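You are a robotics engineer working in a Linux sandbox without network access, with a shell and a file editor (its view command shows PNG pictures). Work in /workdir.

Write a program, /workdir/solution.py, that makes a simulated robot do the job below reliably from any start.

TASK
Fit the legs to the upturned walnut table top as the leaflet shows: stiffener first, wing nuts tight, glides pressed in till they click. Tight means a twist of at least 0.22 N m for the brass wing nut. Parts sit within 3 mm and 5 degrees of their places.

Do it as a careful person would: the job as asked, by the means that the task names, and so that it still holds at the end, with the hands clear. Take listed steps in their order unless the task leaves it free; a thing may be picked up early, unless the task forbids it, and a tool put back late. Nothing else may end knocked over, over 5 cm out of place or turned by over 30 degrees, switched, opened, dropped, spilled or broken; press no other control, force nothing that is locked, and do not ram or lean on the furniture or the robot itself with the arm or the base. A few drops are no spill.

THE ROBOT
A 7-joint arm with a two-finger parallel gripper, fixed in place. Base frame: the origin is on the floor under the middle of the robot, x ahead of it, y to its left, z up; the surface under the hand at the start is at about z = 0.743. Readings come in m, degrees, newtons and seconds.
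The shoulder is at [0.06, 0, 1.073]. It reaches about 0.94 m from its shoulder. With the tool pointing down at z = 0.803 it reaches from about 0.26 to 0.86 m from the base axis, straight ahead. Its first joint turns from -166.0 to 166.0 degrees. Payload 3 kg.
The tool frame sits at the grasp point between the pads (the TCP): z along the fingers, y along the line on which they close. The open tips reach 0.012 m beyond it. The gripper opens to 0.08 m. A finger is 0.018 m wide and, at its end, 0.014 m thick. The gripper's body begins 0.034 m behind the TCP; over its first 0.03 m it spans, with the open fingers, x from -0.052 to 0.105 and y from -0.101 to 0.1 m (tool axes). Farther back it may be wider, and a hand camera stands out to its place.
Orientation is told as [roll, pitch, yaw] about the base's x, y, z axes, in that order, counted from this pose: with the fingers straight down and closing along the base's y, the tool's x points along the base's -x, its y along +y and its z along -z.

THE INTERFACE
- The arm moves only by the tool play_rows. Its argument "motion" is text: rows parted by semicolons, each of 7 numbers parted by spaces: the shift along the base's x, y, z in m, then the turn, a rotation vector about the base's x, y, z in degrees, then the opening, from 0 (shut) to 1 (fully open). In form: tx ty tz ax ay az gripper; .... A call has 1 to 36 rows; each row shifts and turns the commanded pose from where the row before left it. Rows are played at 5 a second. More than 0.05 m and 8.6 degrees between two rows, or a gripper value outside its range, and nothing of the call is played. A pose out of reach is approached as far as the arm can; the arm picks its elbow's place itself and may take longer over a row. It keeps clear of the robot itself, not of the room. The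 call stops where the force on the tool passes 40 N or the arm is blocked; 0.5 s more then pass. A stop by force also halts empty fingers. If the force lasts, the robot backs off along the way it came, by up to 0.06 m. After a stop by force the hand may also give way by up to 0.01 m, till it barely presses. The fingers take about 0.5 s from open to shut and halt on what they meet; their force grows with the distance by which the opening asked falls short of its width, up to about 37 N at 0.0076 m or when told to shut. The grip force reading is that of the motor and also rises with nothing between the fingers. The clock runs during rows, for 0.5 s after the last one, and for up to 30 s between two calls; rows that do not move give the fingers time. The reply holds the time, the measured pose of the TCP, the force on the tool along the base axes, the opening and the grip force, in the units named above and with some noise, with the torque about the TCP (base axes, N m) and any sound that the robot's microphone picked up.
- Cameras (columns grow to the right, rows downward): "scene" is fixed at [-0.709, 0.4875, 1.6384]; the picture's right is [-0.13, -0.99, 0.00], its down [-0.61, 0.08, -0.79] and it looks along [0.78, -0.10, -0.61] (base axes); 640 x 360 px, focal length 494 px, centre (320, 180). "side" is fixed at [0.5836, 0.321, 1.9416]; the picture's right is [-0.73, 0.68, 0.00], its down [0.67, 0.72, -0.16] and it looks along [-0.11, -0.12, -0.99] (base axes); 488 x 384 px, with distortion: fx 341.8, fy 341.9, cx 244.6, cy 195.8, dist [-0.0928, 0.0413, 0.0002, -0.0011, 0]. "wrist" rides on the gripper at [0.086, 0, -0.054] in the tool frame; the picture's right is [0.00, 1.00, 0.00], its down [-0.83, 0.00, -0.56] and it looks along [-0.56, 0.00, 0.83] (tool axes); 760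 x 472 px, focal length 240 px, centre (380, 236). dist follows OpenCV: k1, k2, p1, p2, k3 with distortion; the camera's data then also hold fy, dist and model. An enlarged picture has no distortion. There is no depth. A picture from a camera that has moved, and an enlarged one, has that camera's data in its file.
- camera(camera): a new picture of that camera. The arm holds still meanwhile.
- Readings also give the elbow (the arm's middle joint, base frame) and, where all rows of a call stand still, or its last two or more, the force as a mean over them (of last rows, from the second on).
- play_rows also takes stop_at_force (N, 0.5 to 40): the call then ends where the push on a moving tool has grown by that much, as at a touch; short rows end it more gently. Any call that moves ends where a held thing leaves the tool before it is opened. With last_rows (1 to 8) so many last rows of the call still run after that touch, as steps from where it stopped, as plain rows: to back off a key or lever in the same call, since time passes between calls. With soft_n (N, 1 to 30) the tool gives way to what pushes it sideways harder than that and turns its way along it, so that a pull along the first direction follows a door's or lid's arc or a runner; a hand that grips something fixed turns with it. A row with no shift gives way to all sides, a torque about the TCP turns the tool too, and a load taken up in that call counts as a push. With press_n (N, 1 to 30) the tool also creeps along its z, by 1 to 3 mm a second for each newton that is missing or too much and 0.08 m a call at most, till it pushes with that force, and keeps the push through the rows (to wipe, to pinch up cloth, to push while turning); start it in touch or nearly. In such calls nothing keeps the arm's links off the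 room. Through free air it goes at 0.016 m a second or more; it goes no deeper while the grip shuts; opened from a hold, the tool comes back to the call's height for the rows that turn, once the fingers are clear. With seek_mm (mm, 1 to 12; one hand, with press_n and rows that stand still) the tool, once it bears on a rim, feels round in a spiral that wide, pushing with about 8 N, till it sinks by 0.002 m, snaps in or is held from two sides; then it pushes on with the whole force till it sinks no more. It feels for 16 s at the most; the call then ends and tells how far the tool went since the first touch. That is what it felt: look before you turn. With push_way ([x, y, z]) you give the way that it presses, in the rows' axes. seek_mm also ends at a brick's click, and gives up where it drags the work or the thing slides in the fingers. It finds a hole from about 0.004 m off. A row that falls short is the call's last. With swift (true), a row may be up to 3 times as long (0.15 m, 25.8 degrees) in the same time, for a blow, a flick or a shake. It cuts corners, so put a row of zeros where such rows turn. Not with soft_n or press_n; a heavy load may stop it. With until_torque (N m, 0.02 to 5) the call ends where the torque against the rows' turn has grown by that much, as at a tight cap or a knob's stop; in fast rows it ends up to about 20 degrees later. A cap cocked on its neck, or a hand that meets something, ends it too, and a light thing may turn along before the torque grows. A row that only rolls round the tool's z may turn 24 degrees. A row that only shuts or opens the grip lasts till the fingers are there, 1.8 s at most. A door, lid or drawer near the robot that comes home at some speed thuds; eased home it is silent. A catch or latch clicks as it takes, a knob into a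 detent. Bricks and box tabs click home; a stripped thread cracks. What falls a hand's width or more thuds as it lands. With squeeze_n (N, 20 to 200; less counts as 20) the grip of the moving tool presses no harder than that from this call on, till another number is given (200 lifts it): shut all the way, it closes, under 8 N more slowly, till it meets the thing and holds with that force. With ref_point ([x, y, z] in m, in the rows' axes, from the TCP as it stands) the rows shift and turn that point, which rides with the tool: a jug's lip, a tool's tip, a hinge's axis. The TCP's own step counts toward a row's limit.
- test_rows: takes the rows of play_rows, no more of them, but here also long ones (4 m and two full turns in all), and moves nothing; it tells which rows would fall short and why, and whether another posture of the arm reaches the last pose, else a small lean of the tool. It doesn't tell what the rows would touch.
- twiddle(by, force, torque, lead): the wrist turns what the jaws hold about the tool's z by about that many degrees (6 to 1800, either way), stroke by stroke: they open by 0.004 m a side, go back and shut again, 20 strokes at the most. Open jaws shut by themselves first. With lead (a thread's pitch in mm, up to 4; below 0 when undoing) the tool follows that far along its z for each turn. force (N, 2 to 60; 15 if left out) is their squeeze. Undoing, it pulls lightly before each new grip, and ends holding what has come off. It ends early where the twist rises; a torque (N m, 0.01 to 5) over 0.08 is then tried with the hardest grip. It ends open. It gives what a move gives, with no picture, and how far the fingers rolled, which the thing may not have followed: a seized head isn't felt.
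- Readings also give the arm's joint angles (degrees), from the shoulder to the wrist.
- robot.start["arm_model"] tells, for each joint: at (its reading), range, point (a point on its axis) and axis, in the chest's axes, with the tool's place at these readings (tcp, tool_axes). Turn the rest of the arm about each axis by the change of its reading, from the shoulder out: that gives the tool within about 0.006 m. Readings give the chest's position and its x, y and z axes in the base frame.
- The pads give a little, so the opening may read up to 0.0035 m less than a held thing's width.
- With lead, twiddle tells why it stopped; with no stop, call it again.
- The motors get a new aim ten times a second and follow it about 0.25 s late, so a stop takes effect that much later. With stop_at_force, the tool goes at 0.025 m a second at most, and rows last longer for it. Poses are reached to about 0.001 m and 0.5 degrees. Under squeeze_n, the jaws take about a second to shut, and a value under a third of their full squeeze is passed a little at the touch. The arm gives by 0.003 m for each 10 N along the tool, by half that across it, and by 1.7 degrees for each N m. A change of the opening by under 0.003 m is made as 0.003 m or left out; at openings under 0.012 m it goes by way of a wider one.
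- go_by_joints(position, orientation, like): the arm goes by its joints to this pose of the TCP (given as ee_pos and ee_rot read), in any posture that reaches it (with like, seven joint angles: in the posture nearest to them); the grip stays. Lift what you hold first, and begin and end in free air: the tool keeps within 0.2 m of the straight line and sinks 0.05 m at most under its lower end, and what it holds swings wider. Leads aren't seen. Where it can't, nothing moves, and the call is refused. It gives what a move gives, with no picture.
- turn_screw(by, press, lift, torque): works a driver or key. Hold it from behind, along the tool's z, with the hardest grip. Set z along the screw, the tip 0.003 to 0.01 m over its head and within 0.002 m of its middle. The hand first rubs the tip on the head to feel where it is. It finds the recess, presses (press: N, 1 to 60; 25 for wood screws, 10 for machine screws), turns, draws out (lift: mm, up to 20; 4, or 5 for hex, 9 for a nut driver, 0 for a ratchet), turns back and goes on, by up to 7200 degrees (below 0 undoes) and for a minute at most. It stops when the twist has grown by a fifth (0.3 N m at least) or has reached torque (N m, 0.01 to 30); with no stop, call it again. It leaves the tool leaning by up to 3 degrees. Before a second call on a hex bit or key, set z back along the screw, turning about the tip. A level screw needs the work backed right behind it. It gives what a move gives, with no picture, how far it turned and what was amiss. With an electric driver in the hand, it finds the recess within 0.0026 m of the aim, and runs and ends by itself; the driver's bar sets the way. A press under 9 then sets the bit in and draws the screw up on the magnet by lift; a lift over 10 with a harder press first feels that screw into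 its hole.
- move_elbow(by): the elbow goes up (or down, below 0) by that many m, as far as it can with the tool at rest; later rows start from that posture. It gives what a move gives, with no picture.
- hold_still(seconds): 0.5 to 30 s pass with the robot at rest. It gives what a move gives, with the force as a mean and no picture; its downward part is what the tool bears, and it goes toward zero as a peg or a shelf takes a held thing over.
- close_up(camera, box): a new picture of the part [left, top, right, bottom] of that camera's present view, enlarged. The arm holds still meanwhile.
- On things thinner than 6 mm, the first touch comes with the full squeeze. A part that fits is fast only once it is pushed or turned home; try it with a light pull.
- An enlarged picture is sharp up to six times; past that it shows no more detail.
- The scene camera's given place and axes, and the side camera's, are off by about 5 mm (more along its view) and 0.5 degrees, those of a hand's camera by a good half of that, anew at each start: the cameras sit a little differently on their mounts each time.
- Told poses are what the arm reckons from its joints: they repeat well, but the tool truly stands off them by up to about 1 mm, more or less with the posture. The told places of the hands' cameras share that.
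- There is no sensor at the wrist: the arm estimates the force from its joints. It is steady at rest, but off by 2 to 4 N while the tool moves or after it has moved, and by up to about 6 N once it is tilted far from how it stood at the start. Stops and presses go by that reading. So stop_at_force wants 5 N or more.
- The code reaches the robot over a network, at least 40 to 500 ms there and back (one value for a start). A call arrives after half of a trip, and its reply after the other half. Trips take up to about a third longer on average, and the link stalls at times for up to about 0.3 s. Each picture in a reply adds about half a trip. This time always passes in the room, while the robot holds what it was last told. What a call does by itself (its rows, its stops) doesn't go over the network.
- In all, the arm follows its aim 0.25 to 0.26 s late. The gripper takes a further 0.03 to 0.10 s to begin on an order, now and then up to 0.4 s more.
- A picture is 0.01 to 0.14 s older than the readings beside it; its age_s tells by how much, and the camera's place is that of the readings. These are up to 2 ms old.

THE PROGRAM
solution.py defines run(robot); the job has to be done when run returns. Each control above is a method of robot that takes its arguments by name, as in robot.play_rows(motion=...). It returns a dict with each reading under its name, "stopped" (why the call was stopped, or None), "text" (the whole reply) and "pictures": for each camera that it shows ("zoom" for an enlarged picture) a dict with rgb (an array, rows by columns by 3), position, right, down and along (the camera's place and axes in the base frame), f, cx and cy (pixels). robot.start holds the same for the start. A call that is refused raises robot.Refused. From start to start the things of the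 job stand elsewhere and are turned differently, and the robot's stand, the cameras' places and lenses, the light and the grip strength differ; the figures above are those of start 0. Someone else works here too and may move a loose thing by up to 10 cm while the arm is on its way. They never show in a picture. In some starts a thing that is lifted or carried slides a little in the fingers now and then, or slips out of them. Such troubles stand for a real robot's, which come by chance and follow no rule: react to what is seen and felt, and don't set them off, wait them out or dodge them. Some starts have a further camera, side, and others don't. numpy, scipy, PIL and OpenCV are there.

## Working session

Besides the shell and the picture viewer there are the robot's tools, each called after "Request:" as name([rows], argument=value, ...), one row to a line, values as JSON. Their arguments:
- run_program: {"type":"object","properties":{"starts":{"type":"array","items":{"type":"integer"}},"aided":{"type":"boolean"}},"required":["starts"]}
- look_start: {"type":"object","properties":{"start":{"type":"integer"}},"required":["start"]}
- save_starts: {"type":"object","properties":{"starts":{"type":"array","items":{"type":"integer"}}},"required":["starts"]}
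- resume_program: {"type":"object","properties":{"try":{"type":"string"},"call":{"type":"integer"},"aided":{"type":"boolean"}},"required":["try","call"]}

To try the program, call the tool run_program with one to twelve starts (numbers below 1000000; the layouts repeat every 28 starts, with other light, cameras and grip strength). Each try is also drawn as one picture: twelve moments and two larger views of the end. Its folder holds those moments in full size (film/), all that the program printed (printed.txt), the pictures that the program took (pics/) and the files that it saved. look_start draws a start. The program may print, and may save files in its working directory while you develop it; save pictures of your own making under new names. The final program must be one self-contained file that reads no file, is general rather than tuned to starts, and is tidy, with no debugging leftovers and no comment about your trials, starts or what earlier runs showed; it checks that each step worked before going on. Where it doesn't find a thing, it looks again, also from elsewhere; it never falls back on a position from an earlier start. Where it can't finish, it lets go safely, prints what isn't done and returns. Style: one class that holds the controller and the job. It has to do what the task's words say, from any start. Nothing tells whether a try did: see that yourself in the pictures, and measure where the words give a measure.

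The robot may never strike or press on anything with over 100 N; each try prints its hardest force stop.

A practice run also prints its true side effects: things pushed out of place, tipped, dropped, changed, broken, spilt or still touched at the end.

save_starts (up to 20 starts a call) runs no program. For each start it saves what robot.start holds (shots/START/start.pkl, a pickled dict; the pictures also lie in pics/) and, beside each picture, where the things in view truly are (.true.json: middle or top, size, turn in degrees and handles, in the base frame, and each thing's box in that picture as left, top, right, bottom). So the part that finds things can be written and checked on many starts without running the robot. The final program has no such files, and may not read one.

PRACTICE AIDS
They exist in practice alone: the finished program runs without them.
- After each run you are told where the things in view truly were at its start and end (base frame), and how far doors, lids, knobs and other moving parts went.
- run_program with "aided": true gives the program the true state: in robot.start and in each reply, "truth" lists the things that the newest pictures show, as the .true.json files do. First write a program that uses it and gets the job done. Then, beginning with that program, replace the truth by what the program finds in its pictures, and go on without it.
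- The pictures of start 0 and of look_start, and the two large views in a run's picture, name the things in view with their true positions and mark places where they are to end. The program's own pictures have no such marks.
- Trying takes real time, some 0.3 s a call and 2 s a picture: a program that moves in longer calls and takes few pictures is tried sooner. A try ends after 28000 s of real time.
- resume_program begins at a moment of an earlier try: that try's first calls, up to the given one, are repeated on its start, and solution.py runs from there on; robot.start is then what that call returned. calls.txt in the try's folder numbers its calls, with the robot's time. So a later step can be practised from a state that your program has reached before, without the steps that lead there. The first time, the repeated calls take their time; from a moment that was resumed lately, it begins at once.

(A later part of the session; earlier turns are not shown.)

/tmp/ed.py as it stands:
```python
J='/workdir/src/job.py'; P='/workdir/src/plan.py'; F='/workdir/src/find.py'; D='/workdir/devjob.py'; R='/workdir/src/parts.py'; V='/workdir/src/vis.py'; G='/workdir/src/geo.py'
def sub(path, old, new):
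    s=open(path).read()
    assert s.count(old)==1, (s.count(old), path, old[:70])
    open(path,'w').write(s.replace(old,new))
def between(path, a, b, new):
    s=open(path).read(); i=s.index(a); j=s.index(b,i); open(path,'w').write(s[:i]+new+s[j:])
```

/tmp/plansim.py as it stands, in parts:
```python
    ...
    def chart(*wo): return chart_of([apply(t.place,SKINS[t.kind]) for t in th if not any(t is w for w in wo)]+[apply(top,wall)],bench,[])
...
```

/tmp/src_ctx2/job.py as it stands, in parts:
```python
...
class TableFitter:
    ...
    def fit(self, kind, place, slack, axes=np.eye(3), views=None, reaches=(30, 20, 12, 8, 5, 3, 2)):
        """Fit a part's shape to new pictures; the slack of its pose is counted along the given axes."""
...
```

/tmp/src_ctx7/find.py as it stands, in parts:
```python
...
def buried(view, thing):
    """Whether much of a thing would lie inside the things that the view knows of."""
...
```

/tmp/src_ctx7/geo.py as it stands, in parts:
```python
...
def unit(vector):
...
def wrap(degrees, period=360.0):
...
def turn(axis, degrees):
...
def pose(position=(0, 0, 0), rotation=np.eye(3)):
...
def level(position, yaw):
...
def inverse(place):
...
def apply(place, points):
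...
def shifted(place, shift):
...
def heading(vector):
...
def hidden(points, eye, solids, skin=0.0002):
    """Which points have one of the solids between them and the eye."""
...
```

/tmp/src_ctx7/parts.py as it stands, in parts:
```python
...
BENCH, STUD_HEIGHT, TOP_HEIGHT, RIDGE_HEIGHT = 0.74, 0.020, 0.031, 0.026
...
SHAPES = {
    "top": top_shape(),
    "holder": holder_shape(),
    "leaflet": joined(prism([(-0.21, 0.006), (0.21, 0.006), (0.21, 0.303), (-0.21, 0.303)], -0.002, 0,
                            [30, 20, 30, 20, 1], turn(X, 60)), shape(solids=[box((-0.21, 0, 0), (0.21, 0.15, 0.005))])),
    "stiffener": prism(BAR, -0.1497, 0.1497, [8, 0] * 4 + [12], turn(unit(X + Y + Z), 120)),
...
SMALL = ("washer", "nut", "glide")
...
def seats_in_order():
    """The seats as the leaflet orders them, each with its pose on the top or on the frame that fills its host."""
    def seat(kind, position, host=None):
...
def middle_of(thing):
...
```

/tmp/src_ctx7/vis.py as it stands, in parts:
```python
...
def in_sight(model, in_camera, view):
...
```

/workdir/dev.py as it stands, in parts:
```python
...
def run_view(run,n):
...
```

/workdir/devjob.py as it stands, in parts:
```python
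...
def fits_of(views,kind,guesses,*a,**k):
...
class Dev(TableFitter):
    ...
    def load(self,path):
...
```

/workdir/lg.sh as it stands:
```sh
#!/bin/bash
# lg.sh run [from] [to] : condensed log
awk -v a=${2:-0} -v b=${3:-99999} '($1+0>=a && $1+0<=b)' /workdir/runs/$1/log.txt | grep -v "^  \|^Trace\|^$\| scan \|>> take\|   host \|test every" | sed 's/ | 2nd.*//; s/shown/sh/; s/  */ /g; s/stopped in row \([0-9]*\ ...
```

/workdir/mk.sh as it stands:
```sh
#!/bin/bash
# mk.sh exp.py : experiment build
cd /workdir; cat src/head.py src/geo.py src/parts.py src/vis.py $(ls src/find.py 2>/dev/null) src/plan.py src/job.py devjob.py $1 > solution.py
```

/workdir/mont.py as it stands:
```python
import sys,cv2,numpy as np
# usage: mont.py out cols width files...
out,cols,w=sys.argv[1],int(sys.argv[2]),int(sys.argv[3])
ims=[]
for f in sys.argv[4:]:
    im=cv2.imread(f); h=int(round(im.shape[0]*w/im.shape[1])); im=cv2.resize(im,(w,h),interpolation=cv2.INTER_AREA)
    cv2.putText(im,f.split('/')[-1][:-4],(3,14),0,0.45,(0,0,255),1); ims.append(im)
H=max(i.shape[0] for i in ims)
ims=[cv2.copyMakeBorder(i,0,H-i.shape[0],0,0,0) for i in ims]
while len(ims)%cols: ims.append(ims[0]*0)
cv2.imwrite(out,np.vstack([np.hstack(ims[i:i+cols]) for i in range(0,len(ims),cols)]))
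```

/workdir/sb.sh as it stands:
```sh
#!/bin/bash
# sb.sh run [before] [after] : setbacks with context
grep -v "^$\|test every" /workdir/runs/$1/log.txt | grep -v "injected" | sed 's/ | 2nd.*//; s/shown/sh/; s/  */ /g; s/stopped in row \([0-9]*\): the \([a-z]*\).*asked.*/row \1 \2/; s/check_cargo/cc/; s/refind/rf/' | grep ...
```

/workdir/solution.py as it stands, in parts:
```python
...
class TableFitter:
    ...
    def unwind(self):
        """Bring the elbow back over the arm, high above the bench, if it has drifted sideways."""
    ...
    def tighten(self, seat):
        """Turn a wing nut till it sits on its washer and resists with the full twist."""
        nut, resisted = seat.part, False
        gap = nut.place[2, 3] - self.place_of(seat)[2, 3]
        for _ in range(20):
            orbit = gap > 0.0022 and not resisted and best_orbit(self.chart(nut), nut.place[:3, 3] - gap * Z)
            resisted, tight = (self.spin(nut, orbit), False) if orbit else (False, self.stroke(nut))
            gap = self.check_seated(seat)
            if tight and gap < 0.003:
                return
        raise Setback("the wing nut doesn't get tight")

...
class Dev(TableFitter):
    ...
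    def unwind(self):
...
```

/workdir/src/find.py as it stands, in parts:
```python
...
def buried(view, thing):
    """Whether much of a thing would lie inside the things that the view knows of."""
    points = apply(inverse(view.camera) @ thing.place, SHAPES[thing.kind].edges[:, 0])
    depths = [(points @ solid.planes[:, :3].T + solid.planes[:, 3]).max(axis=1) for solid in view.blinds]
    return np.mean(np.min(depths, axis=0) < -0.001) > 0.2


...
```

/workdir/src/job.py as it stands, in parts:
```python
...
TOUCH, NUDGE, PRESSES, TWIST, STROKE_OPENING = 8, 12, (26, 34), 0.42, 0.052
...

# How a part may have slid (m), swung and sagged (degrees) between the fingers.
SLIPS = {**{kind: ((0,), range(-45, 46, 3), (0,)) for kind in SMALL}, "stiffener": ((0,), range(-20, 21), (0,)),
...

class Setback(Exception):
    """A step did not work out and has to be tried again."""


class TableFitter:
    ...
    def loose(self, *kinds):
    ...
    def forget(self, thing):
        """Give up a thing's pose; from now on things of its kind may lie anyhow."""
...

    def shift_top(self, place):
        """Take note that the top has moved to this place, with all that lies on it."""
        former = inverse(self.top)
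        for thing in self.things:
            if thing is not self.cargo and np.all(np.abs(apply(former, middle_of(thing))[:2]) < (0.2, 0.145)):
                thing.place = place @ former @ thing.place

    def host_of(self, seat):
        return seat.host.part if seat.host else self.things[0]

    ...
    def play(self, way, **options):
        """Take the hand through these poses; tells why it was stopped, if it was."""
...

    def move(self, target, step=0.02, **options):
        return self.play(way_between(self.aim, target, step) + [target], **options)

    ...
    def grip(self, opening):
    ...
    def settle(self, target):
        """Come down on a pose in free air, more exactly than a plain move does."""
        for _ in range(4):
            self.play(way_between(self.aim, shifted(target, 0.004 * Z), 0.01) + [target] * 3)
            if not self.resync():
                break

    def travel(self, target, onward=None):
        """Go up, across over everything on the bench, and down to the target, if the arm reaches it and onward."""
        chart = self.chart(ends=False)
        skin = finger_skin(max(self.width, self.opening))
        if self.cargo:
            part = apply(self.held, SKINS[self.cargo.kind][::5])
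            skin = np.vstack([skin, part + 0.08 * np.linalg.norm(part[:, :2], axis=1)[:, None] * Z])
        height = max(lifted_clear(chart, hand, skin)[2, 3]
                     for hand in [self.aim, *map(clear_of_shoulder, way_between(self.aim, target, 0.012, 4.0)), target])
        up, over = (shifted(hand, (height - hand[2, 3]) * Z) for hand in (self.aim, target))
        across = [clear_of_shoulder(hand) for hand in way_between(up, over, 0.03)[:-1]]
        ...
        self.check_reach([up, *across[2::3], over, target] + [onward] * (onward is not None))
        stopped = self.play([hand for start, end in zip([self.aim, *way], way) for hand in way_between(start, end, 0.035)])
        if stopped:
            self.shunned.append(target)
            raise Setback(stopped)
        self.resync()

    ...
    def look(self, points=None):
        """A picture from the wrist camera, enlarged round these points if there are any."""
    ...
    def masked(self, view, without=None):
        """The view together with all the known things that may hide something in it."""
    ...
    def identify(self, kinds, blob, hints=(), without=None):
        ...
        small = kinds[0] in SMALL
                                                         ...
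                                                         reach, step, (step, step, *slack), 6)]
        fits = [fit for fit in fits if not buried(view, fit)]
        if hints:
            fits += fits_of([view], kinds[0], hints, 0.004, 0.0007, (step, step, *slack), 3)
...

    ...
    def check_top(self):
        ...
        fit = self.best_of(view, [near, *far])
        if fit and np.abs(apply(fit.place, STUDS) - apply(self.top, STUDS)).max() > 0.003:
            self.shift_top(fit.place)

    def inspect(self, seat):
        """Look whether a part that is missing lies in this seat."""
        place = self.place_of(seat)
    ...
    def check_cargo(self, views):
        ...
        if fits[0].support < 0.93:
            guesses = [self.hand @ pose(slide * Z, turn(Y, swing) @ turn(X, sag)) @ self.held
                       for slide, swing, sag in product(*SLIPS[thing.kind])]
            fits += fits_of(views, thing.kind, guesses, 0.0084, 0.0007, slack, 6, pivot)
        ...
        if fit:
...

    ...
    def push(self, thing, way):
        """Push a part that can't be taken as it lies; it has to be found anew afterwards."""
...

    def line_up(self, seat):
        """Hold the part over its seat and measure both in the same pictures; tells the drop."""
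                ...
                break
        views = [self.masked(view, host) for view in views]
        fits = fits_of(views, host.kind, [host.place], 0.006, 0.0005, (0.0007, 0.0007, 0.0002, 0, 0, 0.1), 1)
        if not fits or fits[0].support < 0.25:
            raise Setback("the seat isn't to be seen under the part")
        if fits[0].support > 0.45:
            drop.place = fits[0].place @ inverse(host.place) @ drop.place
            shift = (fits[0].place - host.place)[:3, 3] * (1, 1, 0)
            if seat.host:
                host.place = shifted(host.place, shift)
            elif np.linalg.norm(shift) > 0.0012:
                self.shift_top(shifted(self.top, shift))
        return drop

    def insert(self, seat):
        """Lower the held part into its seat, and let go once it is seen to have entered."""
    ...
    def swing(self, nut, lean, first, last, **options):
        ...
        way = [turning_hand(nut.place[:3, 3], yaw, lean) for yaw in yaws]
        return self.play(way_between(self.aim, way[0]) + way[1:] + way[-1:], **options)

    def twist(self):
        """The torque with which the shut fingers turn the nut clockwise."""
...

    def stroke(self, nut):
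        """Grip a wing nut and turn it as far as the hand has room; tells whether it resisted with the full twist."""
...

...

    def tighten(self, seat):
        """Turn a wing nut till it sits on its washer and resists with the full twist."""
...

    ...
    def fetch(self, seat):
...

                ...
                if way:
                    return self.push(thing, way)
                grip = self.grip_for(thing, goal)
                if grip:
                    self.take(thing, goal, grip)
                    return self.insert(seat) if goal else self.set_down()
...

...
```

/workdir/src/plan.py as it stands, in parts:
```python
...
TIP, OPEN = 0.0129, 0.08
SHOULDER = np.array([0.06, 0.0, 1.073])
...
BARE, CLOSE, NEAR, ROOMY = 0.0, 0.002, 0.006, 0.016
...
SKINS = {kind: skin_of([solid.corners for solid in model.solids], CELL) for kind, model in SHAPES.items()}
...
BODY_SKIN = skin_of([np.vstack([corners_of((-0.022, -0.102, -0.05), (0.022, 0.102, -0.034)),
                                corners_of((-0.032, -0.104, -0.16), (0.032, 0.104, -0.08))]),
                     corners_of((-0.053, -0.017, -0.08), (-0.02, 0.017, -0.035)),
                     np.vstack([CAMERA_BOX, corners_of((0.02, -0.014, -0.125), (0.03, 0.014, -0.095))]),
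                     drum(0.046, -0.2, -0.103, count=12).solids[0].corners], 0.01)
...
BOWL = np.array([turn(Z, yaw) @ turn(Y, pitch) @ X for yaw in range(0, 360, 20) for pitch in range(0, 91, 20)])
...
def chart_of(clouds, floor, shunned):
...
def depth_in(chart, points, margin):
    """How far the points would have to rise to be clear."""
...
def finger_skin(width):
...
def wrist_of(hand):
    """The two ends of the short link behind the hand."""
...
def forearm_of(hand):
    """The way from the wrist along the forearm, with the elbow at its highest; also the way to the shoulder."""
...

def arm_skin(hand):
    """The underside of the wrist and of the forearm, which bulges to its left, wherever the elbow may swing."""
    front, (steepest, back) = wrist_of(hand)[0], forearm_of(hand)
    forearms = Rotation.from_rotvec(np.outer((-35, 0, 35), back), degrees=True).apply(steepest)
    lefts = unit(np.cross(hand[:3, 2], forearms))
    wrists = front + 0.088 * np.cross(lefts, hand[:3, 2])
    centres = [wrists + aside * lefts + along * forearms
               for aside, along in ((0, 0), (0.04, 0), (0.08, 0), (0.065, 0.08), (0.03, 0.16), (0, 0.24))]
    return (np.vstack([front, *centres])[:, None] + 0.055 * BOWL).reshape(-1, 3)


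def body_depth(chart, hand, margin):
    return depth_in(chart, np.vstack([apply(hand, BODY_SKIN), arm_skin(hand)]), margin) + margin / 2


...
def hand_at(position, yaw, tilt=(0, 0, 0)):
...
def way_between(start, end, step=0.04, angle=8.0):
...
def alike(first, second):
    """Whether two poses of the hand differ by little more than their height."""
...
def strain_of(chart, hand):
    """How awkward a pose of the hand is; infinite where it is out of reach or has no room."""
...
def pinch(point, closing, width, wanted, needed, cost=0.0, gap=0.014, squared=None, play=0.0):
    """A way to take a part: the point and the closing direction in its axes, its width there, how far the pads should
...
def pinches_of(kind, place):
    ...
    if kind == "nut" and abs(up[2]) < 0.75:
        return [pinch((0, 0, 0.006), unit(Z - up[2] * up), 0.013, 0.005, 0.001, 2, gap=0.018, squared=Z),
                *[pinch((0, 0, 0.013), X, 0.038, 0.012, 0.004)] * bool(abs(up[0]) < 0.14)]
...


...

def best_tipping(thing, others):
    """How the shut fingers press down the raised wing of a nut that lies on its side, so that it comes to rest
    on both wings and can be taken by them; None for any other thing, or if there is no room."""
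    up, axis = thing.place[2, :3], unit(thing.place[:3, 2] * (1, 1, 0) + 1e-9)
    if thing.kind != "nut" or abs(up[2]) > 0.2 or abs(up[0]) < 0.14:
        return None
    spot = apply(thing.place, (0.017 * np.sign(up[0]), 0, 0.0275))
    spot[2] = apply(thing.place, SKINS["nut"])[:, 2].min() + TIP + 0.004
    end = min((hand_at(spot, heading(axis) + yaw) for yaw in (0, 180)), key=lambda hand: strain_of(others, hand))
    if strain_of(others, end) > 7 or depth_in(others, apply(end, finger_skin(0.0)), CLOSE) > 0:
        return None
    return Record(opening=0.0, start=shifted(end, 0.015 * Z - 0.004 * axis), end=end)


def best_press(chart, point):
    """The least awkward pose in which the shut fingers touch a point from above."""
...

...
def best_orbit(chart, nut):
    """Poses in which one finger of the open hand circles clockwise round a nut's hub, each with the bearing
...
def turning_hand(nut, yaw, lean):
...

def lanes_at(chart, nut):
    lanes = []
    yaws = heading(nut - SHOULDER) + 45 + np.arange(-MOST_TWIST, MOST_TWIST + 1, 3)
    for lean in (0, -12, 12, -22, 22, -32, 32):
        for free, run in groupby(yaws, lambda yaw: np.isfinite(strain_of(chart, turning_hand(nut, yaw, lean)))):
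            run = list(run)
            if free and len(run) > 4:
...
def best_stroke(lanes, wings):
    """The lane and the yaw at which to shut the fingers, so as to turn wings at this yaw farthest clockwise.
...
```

View /tmp/m.png

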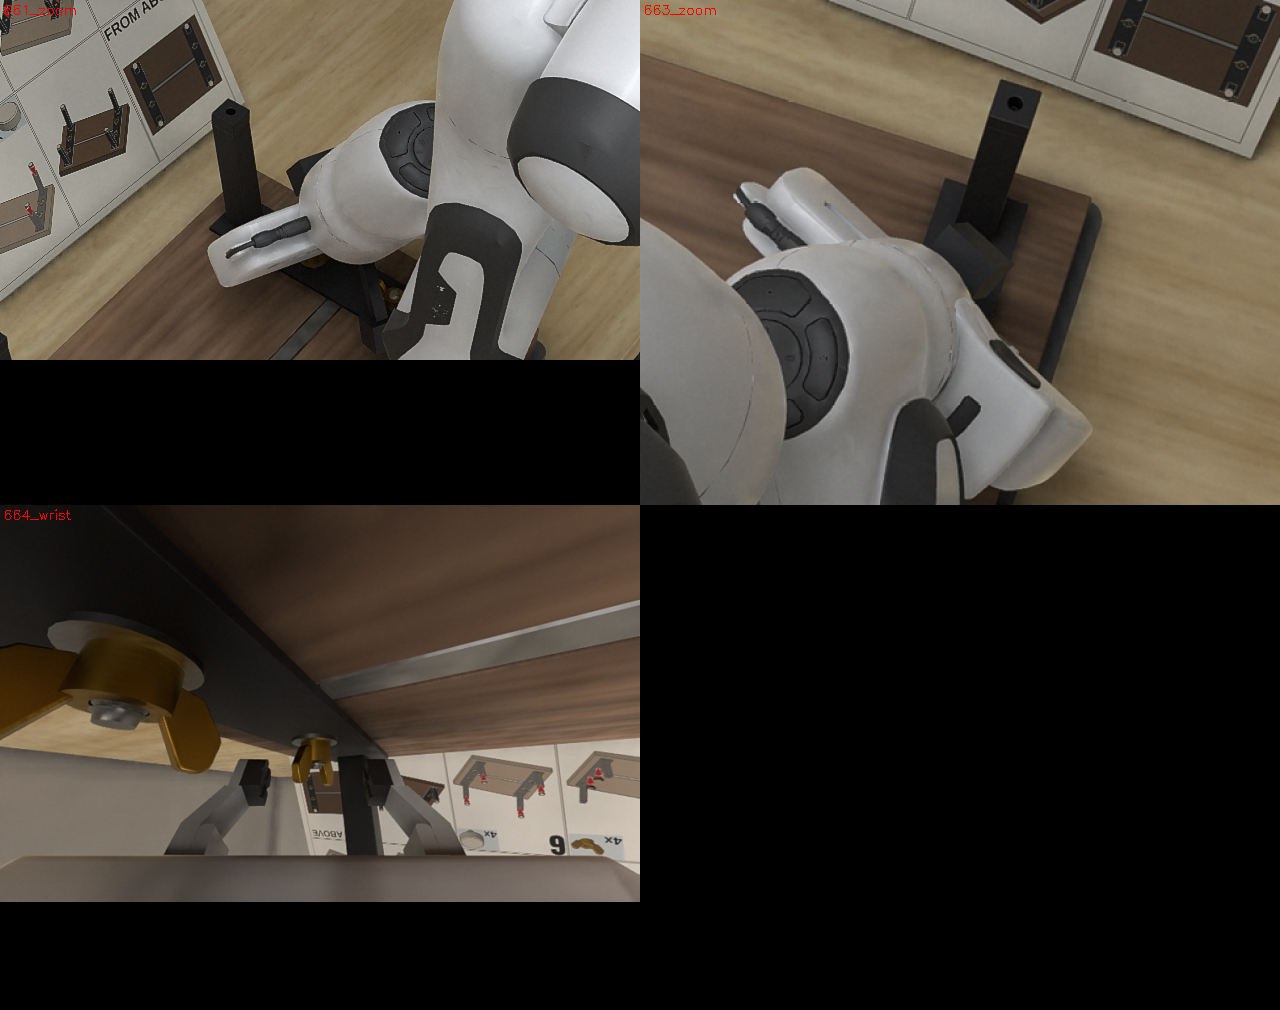

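```bash
cd /workdir; cat > /tmp/t.py <<'EOF'
exec(open('/workdir/dev.py').read())
def fk(j):
    DH=[(0,0.333,0),(0,0,-90),(0,0.316,90),(0.0825,0,90),(-0.0825,0.384,-90),(0,0,90),(0.088,0,90)]
    T=pose(SHOULDER-(0,0,0.333)); out=[]
    for (a,d,al),q in zip(DH,j):
        T=T@pose((a,0,0),turn(X,al))@pose((0,0,d),turn(Z,q)); out.append(T)
    return out
v=run_view('051_start7',593); th=v.things; top=th[0].place
j=np.array([71.6, 36.5, -33.3, 139.5, -12.2, -20.7, 42.2])
best=None
for s4,s6,o6,s5,s3,s7 in product((1,-1),(1,-1),(0,90,180,270),(1,-1),(1,-1),(1,)):
    L=fk([j[0],j[1],s3*j[2],s4*j[3],s5*j[4],s6*j[5]+o6,s7*j[6]]); e=np.linalg.norm(apply(L[6],(0,0,0.2104))-(0.4996,0.337,0.7982))
    if not best or e<best[0]: best=(e,(s3,s4,s5,s6,o6),L)
print(best[:2]); L=best[2]
f=open('/workdir/runs/052_start7/joints.pkl','rb'); R={}
try:
    while True: r=pickle.load(f); R[r[0]]=r
except EOFError: pass
h=R[587][1]
for t in th:
    if t.kind in('frame',):
        P=apply(t.place,SKINS[t.kind]); P=P[P[:,2]>0.885]; P=P[np.linalg.norm(P-L[6][:3,3],axis=1)<0.2]
        if len(P):
            for name,F in (('l5',L[4]),('l6',L[5]),('l7',L[6]),('tool',h)):
                Q=apply(inverse(F),P)*1e3; print(name,Q.min(0).round(),Q.max(0).round())
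            from scipy.spatial import cKDTree
            print('arm',cKDTree(arm_skin(h)).query(P)[0].min(),'body',cKDTree(apply(h,BODY_SKIN)).query(P)[0].min())
print('wrist model',wrist_of(h),'true',L[6][:3,3],L[5][:3,3])
EOF
python3 /tmp/t.py; tail -c 600 runs/052_start7/printed.txt
```

```text
(np.float64(0.003568744876370738), (1, -1, 1, -1, 180))
l5 [-241.  -55.   46.] [16. 13. 94.]
l6 [ -35. -169.  -13.] [196. -40.  55.]
l7 [-95. -45.  40.] [108.  87. 169.]
tool [-108.  -87. -167.] [ 94.  46. -38.]
arm 0.03809783521004866 body 0.03576640895040185
wrist model (array([0.395, 0.3  , 0.977]), array([0.348, 0.237, 0.936])) true [0.397 0.301 0.974] [0.364 0.227 0.939]
```

```bash
cd /workdir; sed -i 's/P=P\[np.linalg.norm(P-L\[6\]\[:3,3\],axis=1)<0.2\]/P=P[np.linalg.norm(P-L[5][:3,3],axis=1)<0.12]/' /tmp/t.py; python3 /tmp/t.py; python3 - <<'EOF'
exec(open('/workdir/dev.py').read())
v=run_view('051_start7',593); top=v.things[0].place
print(apply(top,[(0.145,-0.126,0.123),(0.145,0.126,0.123)]))
EOF
```

```text
(np.float64(0.003568744876370738), (1, -1, 1, -1, 180))
l5 [-10. -12.  46.] [16. 13. 61.]
l6 [-35. -59. -13.] [ -8. -40.  12.]
l7 [-95.  58.  40.] [-68.  87.  59.]
tool [  68.  -87. -167.] [  94.  -58. -147.]
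arm 0.03809783521004866 body 0.03576640895040185
wrist model (array([0.395, 0.3  , 0.977]), array([0.348, 0.237, 0.936])) true [0.397 0.301 0.974] [0.364 0.227 0.939]
[[0.381 0.218 0.893]
 [0.559 0.397 0.893]]
```

```bash
cd /workdir; grep -h "torque" runs/051_start6/log.txt | head -1 | cut -c60-260; W=150 ./lg.sh 051_start6 448 473 | head -12; W=140 ./sb.sh 051_start5 2 0 | head -60; python3 mont.py /tmp/m.png 3 500 runs/051_start6/dbg/0310* runs/051_start6/dbg/0468* runs/051_start7/dbg/0580*
```

```text
 w 0.0355 stopped in row 5: the torque grew by the amount asked; the commanded pose is now the measu 
448 rf nut OK [144.6 -40.8 6.2] yaw 104 tilt 0.6 sup 0.97 sh 0.63 ovl 0.88
448 MOVE nut [184.4 -38.5 12.3] yaw 95 tilt 120.1 STAGE lean 45 cost 10.4 w 0.038 [0. 0. 0.01]
454 rf nut OK [185.6 -40.2 8.2] yaw 96 tilt 90.3 sup 0.93 sh 1.00 ovl 0.56
457 rf nut OK [185.8 -39.6 8.2] yaw 97 tilt 90.3 sup 0.89 sh 1.00 ovl 0.96
464 shut pos [547.8 244.3 789. ] F [-1.05 0.7 0.63] Tz 0.08 w 0.0144 
465 >> set_down t=779
468 cc nut NO slip [-0.04 0.14 -0.46 -0.3 -0.15 0.47] sup 0.42 sh 0.87 ovl 0.89
473 rf nut OK [ 0.3 -50.2 8.4] yaw -179 tilt 90.4 sup 0.82 sh 1.00 ovl 0.96
473 PUSH nut [ 0.3 -50.2 8.4] yaw -179 tilt 90.4 open 0.0 by [ -0.08 3.98 -15. ]
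473 >> push nut t=797
68 >> insert stiffener t=88
73 cc stiffener OK slip [ 0. 0.21 0. -0. -0. 0.01] sup 0.89 sh 0.20 ovl 0.92
73 SETBACK in line_up the seat isn't to be seen under the part
--
363 forget nut [-22.5 46.5 86. ] yaw 104 tilt 0.2
363 LOST pos [490.4 351.1 871.1] F [-0.3 -0.7 -1. ] Tz -0.07 w 0.0 stopped in row 19: the held thing left the tool; the commanded pose is no
363 SETBACK in line_up the part has slipped out of the fingers
--
436 shut pos [884.3 103.2 757.1] F [-1.06 -1.16 0.67] Tz -0.02 w 0.0375 
437 >> insert nut t=685
439 INJECT nut [264.6 36.5 39.9] yaw -116 tilt 12.2
--
489 stroke lean 0 lag 53 room 30 T [0.41 0.35 0.59] w 0.0155
492 rf nut OK [144.9 -40. 6.2] yaw 96 tilt 0.7 sup 0.94 sh 0.29 ovl 0.87
492 MOVE nut [291.3 17.8 -18.8] yaw 30 tilt 119.9 STAGE lean 27 cost 12.4 w 0.038 [0. 0. 0.01]
--
618 shut pos [ 66.2 494.2 763.8] F [ 0.11 -0.01 0.27] Tz 0.06 w 0.0251 
619 >> insert glide t=1025
621 INJECT glide [-423.9 -153.1 110.5] yaw 45 tilt 0.3
--
663 rf glide OK [-144.6 -126.3 111.7] yaw 45 tilt 0.5 sup 0.84 sh 0.31 ovl 0.93
663 misfit 0.4 up 0.7
663 MOVE glide [-454.6 185.3 -9.6] yaw 45 tilt 179.9 STAGE lean 41 cost 15.7 w 0.026 [0. 0. 0.02]
--
718 rf glide OK [144. 124.8 118.3] yaw 75 tilt 0.2 sup 0.60 sh 0.47 ovl 0.75
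718 misfit 0.7 up 8.2
718 SETBACK in insert the part isn't in its seat
--
733 rf glide NO [143.4 121.1 118.5] yaw 75 tilt 0.2 sup 0.34 sh 0.44 ovl 0.93
733 forget glide [144. 124.8 118.3] yaw 75 tilt 0.2
733 SETBACK in take a part is no longer where it was
--
750 rf glide OK [144.7 125.1 111.8] yaw 45 tilt 0.2 sup 0.75 sh 0.33 ovl 0.94
750 misfit 0.2 up 1.7
750 MOVE glide [-436.5 -187.9 -9.9] yaw 45 tilt 179.6 STAGE lean 41 cost 17.1 w 0.026 [0. 0. 0.02]
--
774 >> take glide glide t=1274
780 rf glide OK [-56.9 120.5 13.8] yaw -30 tilt 89.8 sup 0.95 sh 1.00 ovl 0.97
780 SETBACK in take the part can't be taken as it lies
--
786 check_top top OK [-0.9 -0.1 0. ] yaw -0 tilt 0.0 sup 0.86 sh 0.95 ovl 0.70
786 >> survey t=1287
786 MOVE glide [-56.9 120.5 13.8] yaw -30 tilt 89.8 STAGE lean 41 cost 43.4 w 0.026 [0. 0. 0.02]
--
804 cc glide OK slip [ 0.24 0.26 -0.48 -0.63 -0.19 -0.36] sup 0.90 sh 1.00 ovl 0.68
811 rf glide OK [ 0.4 95.6 21.5] yaw 45 tilt 179.7 sup 0.77 sh 1.00 ovl 0.97
811 MOVE glide [ 0.4 95.6 21.5] yaw 45 tilt 179.7 STAGE lean 34 cost 15.6 w 0.026 [0. 0. 0.02]
--
832 lower off [ 0.4 0.3 1.05 -0.25 0.03 -0.12] F [-1.2 -0.8 4.7]
836 rf glide OK [ -0.1 -87.1 13.7] yaw -0 tilt 89.7 sup 0.87 sh 1.00 ovl 0.94
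836 MOVE glide [ -0.1 -87.1 13.7] yaw -0 tilt 89.7 STAGE lean 0 cost 7.7 w 0.026 [0. 0. 0.02]
```

View /tmp/m.png

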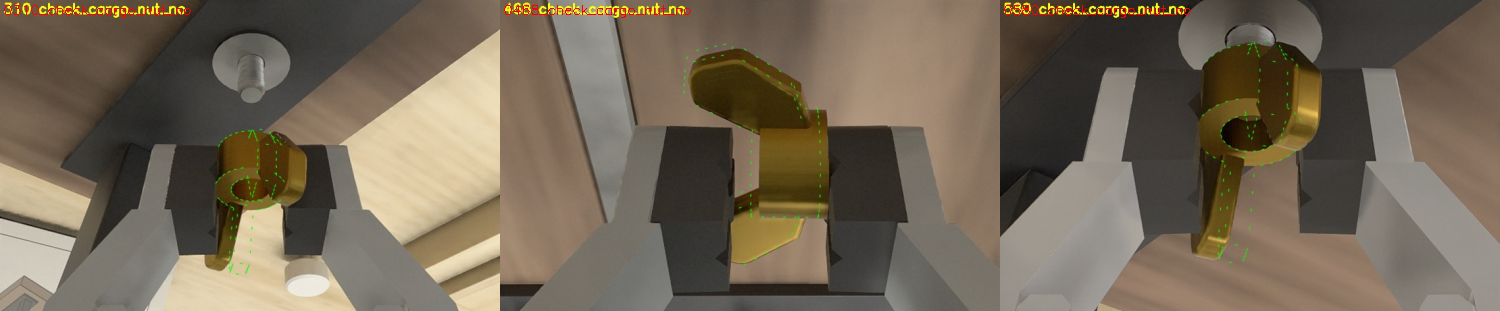

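```bash
cd /workdir; cat > /tmp/x.py <<'EOF'
import sys; sys.path.insert(0,'/tmp')
from ed import *
between(P,'def arm_skin(hand):','def body_depth(','''def arm_skin(hand):
    """The underside of the wrist and of the forearm, which bulges to its left, wherever the elbow may swing."""
    (front, wrist), (steepest, back), shares = wrist_of(hand), forearm_of(hand), np.linspace(-1, 1, 5)
    forearms = Rotation.from_rotvec(np.outer(35 * shares, back), degrees=True).apply(steepest)
    across = np.cross(hand[:3, 2], wrist - front)
    swing = np.arctan(forearms[-1] @ across / (forearms[-1] @ (wrist - front)))
    links = Rotation.from_rotvec(np.outer(swing * shares, hand[:3, 2])).apply(wrist - front)
    lefts = unit(np.cross(hand[:3, 2], links))
    centres = [front + links + aside * lefts + along * forearms
               for aside, along in ((0, 0), (0.04, 0), (0.08, 0), (0.065, 0.08), (0.03, 0.16), (0, 0.24))]
    return (np.vstack([front, front + links / 2, *centres])[:, None] + 0.055 * BOWL).reshape(-1, 3)


''')
sub(P,'pinch((0, 0, 0.006), unit(Z - up[2] * up), 0.013,','pinch((0, 0, 0.007), unit(Z - up[2] * up), 0.0145,')
between(P,'def best_tipping(','def best_press(','''def best_tipping(thing, others):
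    """How the fingers press down both wings of a nut that lies on its side with one wing raised, so that it comes
    to rest on them and can be taken by their tips; None for any other thing, or if there is no room."""
    up, axis = thing.place[2, :3], unit(thing.place[:3, 2] * (1, 1, 0) + 1e-9)
    if thing.kind != "nut" or abs(up[2]) > 0.2 or abs(up[0]) < 0.14:
        return None
    spot = apply(thing.place, (0, 0, 0.0275))
    spot[2] = apply(thing.place, SKINS["nut"])[:, 2].min() + TIP + 0.005
    end = min((hand_at(spot, heading(axis) + yaw) for yaw in (0, 180)), key=lambda hand: strain_of(others, hand))
    if strain_of(others, end) > 7 or depth_in(others, apply(end, finger_skin(0.024)), CLOSE) > 0:
        return None
    return Record(opening=0.024, start=shifted(end, 0.014 * Z - 0.004 * axis), end=end)


''')
sub(P,'''        for free, run in groupby(yaws, lambda yaw: np.isfinite(strain_of(chart, turning_hand(nut, yaw, lean)))):
''','''        for free, run in groupby(yaws, lambda yaw: open_to(chart, turning_hand(nut, yaw, lean))):
''')
sub(P,'''def lanes_at(chart, nut):
''','''def open_to(chart, hand):
    return np.isfinite(strain_of(chart, hand)) and not any(alike(hand, other) for other in chart.shunned)


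def lanes_at(chart, nut):
''')
# job
between(J,'# How a part may have slid','class Setback','''# How a part may have slid (m), swung, sagged and spun (degrees) between the fingers.
SLIPS = {"stiffener": ((0,), range(-20, 21), (0,), (0,)),
         "frame": ((0, 0.014, 0.028), range(-10, 11, 2), range(-8, 9, 2), (0,)),
         **{kind: ((0,), range(-45, 46, 3), (0,), range(-18, 19, 9) if kind == "nut" else (0,)) for kind in SMALL}}


''')
sub(J,'''turn(Y, swing) @ turn(X, sag)) @ self.held
                       for slide, swing, sag in product''','''turn(Y, swing) @ turn(X, sag)) @ self.held @ level(0 * Z, spin)
                       for slide, swing, sag, spin in product''')
sub(J,'''    def move(self, target, step=0.02, **options):''','''    def follow(self, way, **options):
        """Take the hand through poses that should be free; a stop that wasn't asked for is a setback."""
        stopped = self.play(way, **options)
        if stopped and "asked" not in stopped:
            self.shunned.append(way[-1])
            raise Setback(stopped)

    def move(self, target, step=0.02, **options):''')
sub(J,"            self.play(way_between(self.aim, shifted(target, 0.004 * Z), 0.01) + [target] * 3)","            self.follow(way_between(self.aim, shifted(target, 0.004 * Z), 0.01) + [target] * 3)")
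sub(J,'''        stopped = self.play([hand for start, end in zip([self.aim, *way], way) for hand in way_between(start, end, 0.035)])
        if stopped:
            self.shunned.append(target)
            raise Setback(stopped)
''','''        self.follow([hand for start, end in zip([self.aim, *way], way) for hand in way_between(start, end, 0.035)])
''')
sub(J,"        return self.play(way_between(self.aim, way[0]) + way[1:] + way[-1:], **options)","        self.follow(way_between(self.aim, way[0]) + way[1:] + way[-1:], **options)")
between(J,'    def stroke(self, nut):','    def tighten(','''    def wrench(self, nut, lane, start):
        """Turn a gripped wing nut along a lane; tells whether it resisted with the full twist."""
        twists = [self.twist()]
        if twists[0] < TWIST:
            self.swing(nut, lane.lean, start, lane.last, until_torque=0.3)
            twists = [self.twist()]
        yaw = start + wrap(heading(-self.aim[:3, 0]) - start + 170) - 170
        while twists[-1] < TWIST + 0.15 and (len(twists) < 2 or np.mean(twists[-2:]) < TWIST):
            if yaw < lane.last - 3:
                return False
            step = 2 if twists[-1] > 0.15 else 3
            self.swing(nut, lane.lean, yaw, yaw - step)
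            twists, yaw = twists + [self.twist()], yaw - step
        return True

    def stroke(self, nut):
        """Grip a wing nut, turn it as far as the hand has room and let go; tells whether it is tight."""
        lanes = lanes_at(self.chart(nut), nut.place[:3, 3])
        if not lanes:
            self.shunned.clear()
            raise Setback("the hand has no room to turn the wing nut")
        lane, start = best_stroke(lanes, heading(nut.place[:3, 0]))
        hand = turning_hand(nut.place[:3, 3], start, lane.lean)
        self.opening = STROKE_OPENING
        self.travel(shifted(hand, 0.025 * Z), hand)
        self.settle(hand)
        self.grip(0.0)
        try:
            return self.width > 0.01 and self.wrench(nut, lane, start)
        finally:
            self.grip(STROKE_OPENING)

''')
sub(J,'''        views = [self.masked(view, host) for view in views]
        fits = fits_of(views, host.kind, [host.place], 0.006, 0.0005, (0.0007, 0.0007, 0.0002, 0, 0, 0.1), 1)
        if not fits or fits[0].support < 0.25:
            raise Setback("the seat isn't to be seen under the part")
        if fits[0].support > 0.45:
            drop.place = fits[0].place @ inverse(host.place) @ drop.place
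            shift = (fits[0].place - host.place)[:3, 3] * (1, 1, 0)
            if seat.host:
                host.place = shifted(host.place, shift)
            elif np.linalg.norm(shift) > 0.0012:
                self.shift_top(shifted(self.top, shift))
        return drop
''','''        fit = self.sighted(host, views, 0.45) or self.sighted(host, [self.look()], 0.3)
        if not fit:
            raise Setback("the seat isn't to be seen under the part")
        drop.place = fit.place @ inverse(host.place) @ drop.place
        shift = (fit.place - host.place)[:3, 3] * (1, 1, 0)
        if seat.host:
            host.place = shifted(host.place, shift)
        elif np.linalg.norm(shift) > 0.0012:
            self.shift_top(shifted(self.top, shift))
        return drop
''')
sub(J,'''    def line_up(self, seat):''','''    def sighted(self, host, views, least):
        """A fit of the top or a frame close to its known pose, if the views give it that much support."""
        views = sorted((self.masked(view, host) for view in views),
                       key=lambda view: -in_sight(SHAPES[host.kind], inverse(view.camera) @ host.place, view).sum())
        fits = fits_of(views, host.kind, [host.place], 0.006, 0.0005, (0.0007, 0.0007, 0.0002, 0, 0, 0.1), 1)
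        return next((fit for fit in fits if fit.support > least), None)

    def line_up(self, seat):''')
sub(J,'''> 0.003:
            self.shift_top(fit.place)
''','''> 0.003:
            self.shift_top(fit.place)
            for thing in filter(self.lies_on_top, self.loose(*SMALL)):
                self.forget(thing)
''')
between(J,'    def shift_top(self, place):','    def host_of(','''    def lies_on_top(self, thing):
        return thing is not self.cargo and np.all(np.abs(apply(inverse(self.top), middle_of(thing))[:2]) < (0.2, 0.145))

    def shift_top(self, place):
        """Take note that the top has moved to this place, with all that lies on it."""
        change = place @ inverse(self.top)
        for thing in list(filter(self.lies_on_top, self.things)):
            thing.place = change @ thing.place

''')
sub(J,'''                return self.push(thing, way)
        raise Setback(f"the hand can't''','''                return self.push(thing, way)
        for thing in parts:
            self.forget(thing)
        raise Setback(f"the hand can't''')
sub(J,"        fits = [fit for fit in fits if not buried(view, fit)]\n","        fits = [fit for fit in fits if not buried(view, fit)]\n")
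sub(F,'''    """Whether much of a thing would lie inside the things that the view knows of."""
    points = apply(inverse(view.camera) @ thing.place, SHAPES[thing.kind].edges[:, 0])
    depths = [(points @ solid.planes[:, :3].T + solid.planes[:, 3]).max(axis=1) for solid in view.blinds]
    return np.mean(np.min(depths, axis=0) < -0.001) > 0.2
''','''    """Whether much of a thing would lie inside the things that the view knows of, or most of a small one behind them."""
    points = apply(inverse(view.camera) @ thing.place, SHAPES[thing.kind].edges[:, 0])
    depths = [(points @ solid.planes[:, :3].T + solid.planes[:, 3]).max(axis=1) for solid in view.blinds]
    return (np.mean(np.min(depths, axis=0) < -0.001) > 0.2
            or thing.kind in SMALL and hidden(points, np.zeros(3), view.blinds, 0.001).mean() > 0.7)
''')
EOF
python3 /tmp/x.py; sed -n '/^def hidden/,/^$/p;/^def level/,/^$/p' src/*.py; sed -i 's/^for t in th:/print("new arm")\nfor t in th:/' /tmp/t.py; python3 /tmp/t.py | grep arm; cat /tmp/plansim.py | head -50; grep " 624 \|^624" runs/051_start7/log.txt | cut -c1-140
```

```text
def level(position, yaw):
    return pose(position, turn(Z, yaw))

def hidden(points, eye, solids, skin=0.0002):
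    """Which points have one of the solids between them and the eye."""
    rays = eye - points
    result = np.zeros(len(points), bool)
    for solid in solids:
        outside = points @ solid.planes[:, :3].T + solid.planes[:, 3] + skin
        rate = rays @ solid.planes[:, :3].T
        crossing = -outside / np.where(np.abs(rate) < 1e-12, 1e-12, rate)
        enter = np.where(rate <= -1e-12, crossing, 0).max(axis=1)
        leave = np.where(rate > -1e-12, crossing, 1).min(axis=1)
        result |= np.minimum(leave, 1) > np.maximum(enter, 0)
    return result

new arm
arm 0.0008744133435438821 body 0.03576640895040185
exec(open('/workdir/dev.py').read())
import sys,copy
L=pickle.load(open('/workdir/layouts.pkl','rb'))
def sim(th,verbose=True):
    top=th[0].place; bench=top[2,3]-TOP_HEIGHT
    wall=np.array([(x,y,0.6) for x in (-0.655,0.655) for y in np.arange(-0.2,0.5,0.002)])
    def chart(*wo): return chart_of([apply(t.place,SKINS[t.kind]) for t in th if not any(t is w for w in wo)]+[apply(top,wall)],bench,[])
    seats=seats_in_order(); out=[]; near=hand_at((0.4,0,1),0)
    for seat in seats:
        sp=(seat.host.part.place if seat.host else top)@seat.place
        for k in range(5):
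            t0=time.time()
            loose=sorted([t for t in th if t.kind==seat.kind and not any(s.part is t for s in seats)],key=lambda t:np.linalg.norm(t.place[:3,3]-sp[:3,3]))
            ch=chart(); g=None
            for t in loose:
                g=best_grip(t,ch,chart(t),drops_into(t.kind,sp),near,0.003)
                if g: break
            if g:
                t.place=sp; seat.part=t; out.append('%s%.0f/%.1f%s'%(seat.kind[0],angle_between(g.hand[:3,2],-Z),g.cost,'w'*(g.pinch.width>0.03))+('(%.0fs)'%(time.time()-t0) if time.time()-t0>3 else '')); break
            for t in loose:
                o=chart(t); dr=drops_onto(t,top,o); g=best_grip(t,ch,o,dr,near,0.003)
                if g: break
            if g:
                held=inverse(g.hand)@t.place; d=best_drop(o,held,g.pinch.width,dr(held)); out.append('STAGE-%s%.0f/%.1f->tilt%.0f'%(t.kind[0],angle_between(g.hand[:3,2],-Z),g.cost,tilt_of(d.place))+('(%.0fs)'%(time.time()-t0) if time.time()-t0>3 else '')); t.place=d.place
                if tilt_of(t.place)>92 and tilt_of(t.place)<110: t.place=resting(t.kind,turn(unit(np.cross(t.place[:3,2],Z)),tilt_of(t.place)-90)@t.place[:3,:3],middle_of(t),top[2,3])
            else:
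                out.append('FAIL-%s%s'%(seat.kind,[(inverse(top)@t.place)[:2,3].round(2).tolist() for t in loose])); t=loose[0]; t.place=sp; seat.part=t; break
    return ' '.join(out)
if __name__=='__main__':
    for s in map(int,sys.argv[1:]):
        t=time.time(); print(s,sim(L[s]),'%.0fs'%(time.time()-t),flush=True)
624    scan nut OK [221.9  30.3 -22.8] yaw 155 tilt 90.3 sup 0.61 shown 1.00 ovl 0.47 | 2nd nut 0.54 0.50 tilt 90
```

```bash
cd /workdir; cat > /tmp/lanes.py <<'EOF'
exec(open('/workdir/dev.py').read())
import sys
L=pickle.load(open('/workdir/layouts.pkl','rb'))
for s in map(int,sys.argv[1:]):
    top=L[s][0].place; bench=top[2,3]-TOP_HEIGHT; seats=seats_in_order(); out=[]
    for seat in seats:
        if seat.kind!='nut': continue
        cl=[apply(top,SKINS['top'])]+[apply(top@q.place@level((0,0,0),37*(q.kind=='nut')),SKINS[q.kind]) for q in seats if q.kind in('frame','washer','nut') and q is not seat]+[apply(t.place,SKINS[t.kind]) for t in L[s] if t.kind in('leaflet','holder','glide')]
        ch=chart_of(cl,bench,[]); p=(top@seat.place)[:3,3]; lanes=lanes_at(ch,p); G=[]; Ls=[]
        for w in range(0,180,5):
            l,y=best_stroke(lanes,w); lag=(w-y+15)%180-15; G.append((y-l.last+(lag-28)*(lag<55),lag)); Ls.append(abs(l.lean))
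        G=np.array(G); out.append('[n%d gain %.0f lag %.0f lean>20 %d%% orbit %d]'%(len(lanes),G[:,0].min(),G[:,1].max(),100*np.mean(np.array(Ls)>20),len(best_orbit(ch,p))>0))
    print(s,*out,flush=True)
EOF
(python3 /tmp/lanes.py 0 1 2 3 4 5 6 7 8 9 10 11 12 13 > /tmp/o1.txt 2>&1 &); python3 /tmp/plansim.py 0 1 2 3 4 5 6 7 8 9 10 11 12 13 | sed 's/ [sfwng][0-9]*\/[0-9]\.[0-9]w\?//g' | cut -c1-200; cat /tmp/o1.txt
```

```text
0 g34/10.4 12s
1 STAGE-g45/18.4->tilt104(4s) STAGE-g0/6.7->tilt48 19s
2 13s
3 13s
4 13s
5 STAGE-g41/16.1->tilt104(10s) 21s
6 11s
7 11s
8 11s
9 10s
10 11s
11 10s
12 11s
13 11s
0 [n13 gain 17 lag 67 lean>20 41% orbit 1] [n10 gain 15 lag 71 lean>20 33% orbit 1] [n15 gain 15 lag 72 lean>20 47% orbit 1] [n13 gain 14 lag 70 lean>20 36% orbit 1]
1 [n13 gain 15 lag 68 lean>20 41% orbit 1] [n12 gain 15 lag 71 lean>20 38% orbit 1] [n13 gain 16 lag 69 lean>20 44% orbit 1] [n11 gain 15 lag 71 lean>20 38% orbit 1]
2 [n13 gain 15 lag 71 lean>20 41% orbit 1] [n11 gain 12 lag 65 lean>20 38% orbit 1] [n15 gain 13 lag 68 lean>20 44% orbit 1] [n12 gain 15 lag 68 lean>20 38% orbit 1]
3 [n13 gain 16 lag 69 lean>20 41% orbit 1] [n10 gain 16 lag 72 lean>20 38% orbit 1] [n15 gain 13 lag 68 lean>20 44% orbit 1] [n12 gain 15 lag 68 lean>20 38% orbit 1]
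4 [n13 gain 14 lag 67 lean>20 41% orbit 1] [n10 gain 16 lag 72 lean>20 36% orbit 1] [n14 gain 16 lag 69 lean>20 47% orbit 1] [n12 gain 17 lag 67 lean>20 36% orbit 1]
5 [n13 gain 15 lag 68 lean>20 44% orbit 1] [n10 gain 16 lag 72 lean>20 38% orbit 1] [n15 gain 13 lag 69 lean>20 44% orbit 1] [n13 gain 15 lag 68 lean>20 36% orbit 1]
6 [n13 gain 14 lag 67 lean>20 41% orbit 1] [n11 gain 11 lag 67 lean>20 38% orbit 1] [n14 gain 15 lag 68 lean>20 47% orbit 1] [n11 gain 12 lag 69 lean>20 38% orbit 1]
7 [n13 gain 16 lag 69 lean>20 41% orbit 1] [n12 gain 11 lag 67 lean>20 38% orbit 1] [n13 gain 17 lag 67 lean>20 47% orbit 1] [n11 gain 16 lag 72 lean>20 36% orbit 1]
8 [n13 gain 16 lag 66 lean>20 41% orbit 1] [n10 gain 15 lag 71 lean>20 41% orbit 1] [n15 gain 14 lag 67 lean>20 44% orbit 1] [n12 gain 15 lag 68 lean>20 36% orbit 1]
9 [n13 gain 16 lag 69 lean>20 41% orbit 1] [n12 gain 15 lag 71 lean>20 38% orbit 1] [n14 gain 15 lag 68 lean>20 47% orbit 1] [n10 gain 15 lag 68 lean>20 38% orbit 1]
10 [n13 gain 16 lag 66 lean>20 41% orbit 1] [n13 gain 14 lag 73 lean>20 41% orbit 1] [n13 gain 15 lag 68 lean>20 47% orbit 1] [n11 gain 13 lag 72 lean>20 38% orbit 1]
11 [n13 gain 14 lag 67 lean>20 44% orbit 1] [n12 gain 16 lag 69 lean>20 38% orbit 1] [n13 gain 15 lag 68 lean>20 47% orbit 1] [n10 gain 14 lag 70 lean>20 41% orbit 1]
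12 [n13 gain 15 lag 68 lean>20 44% orbit 1] [n13 gain 16 lag 72 lean>20 36% orbit 1] [n13 gain 14 lag 67 lean>20 44% orbit 1] [n11 gain 16 lag 72 lean>20 38% orbit 1]
13 [n13 gain 16 lag 69 lean>20 41% orbit 1] [n12 gain 16 lag 69 lean>20 38% orbit 1] [n14 gain 15 lag 68 lean>20 44% orbit 1] [n11 gain 16 lag 69 lean>20 38% orbit 1]
```

```bash
cd /workdir; python3 - <<'EOF'
import sys; sys.path.insert(0,'/tmp')
from ed import *
sub(J,'''        for _ in range(20):
            orbit = gap''','''        for _ in range(20):
            self.unwind()
            orbit = gap''')
EOF
./mk.sh /tmp/inj.py; python3 -c "
import ast;ast.parse(open('/workdir/solution.py').read())"
```

```text
(no output)
```

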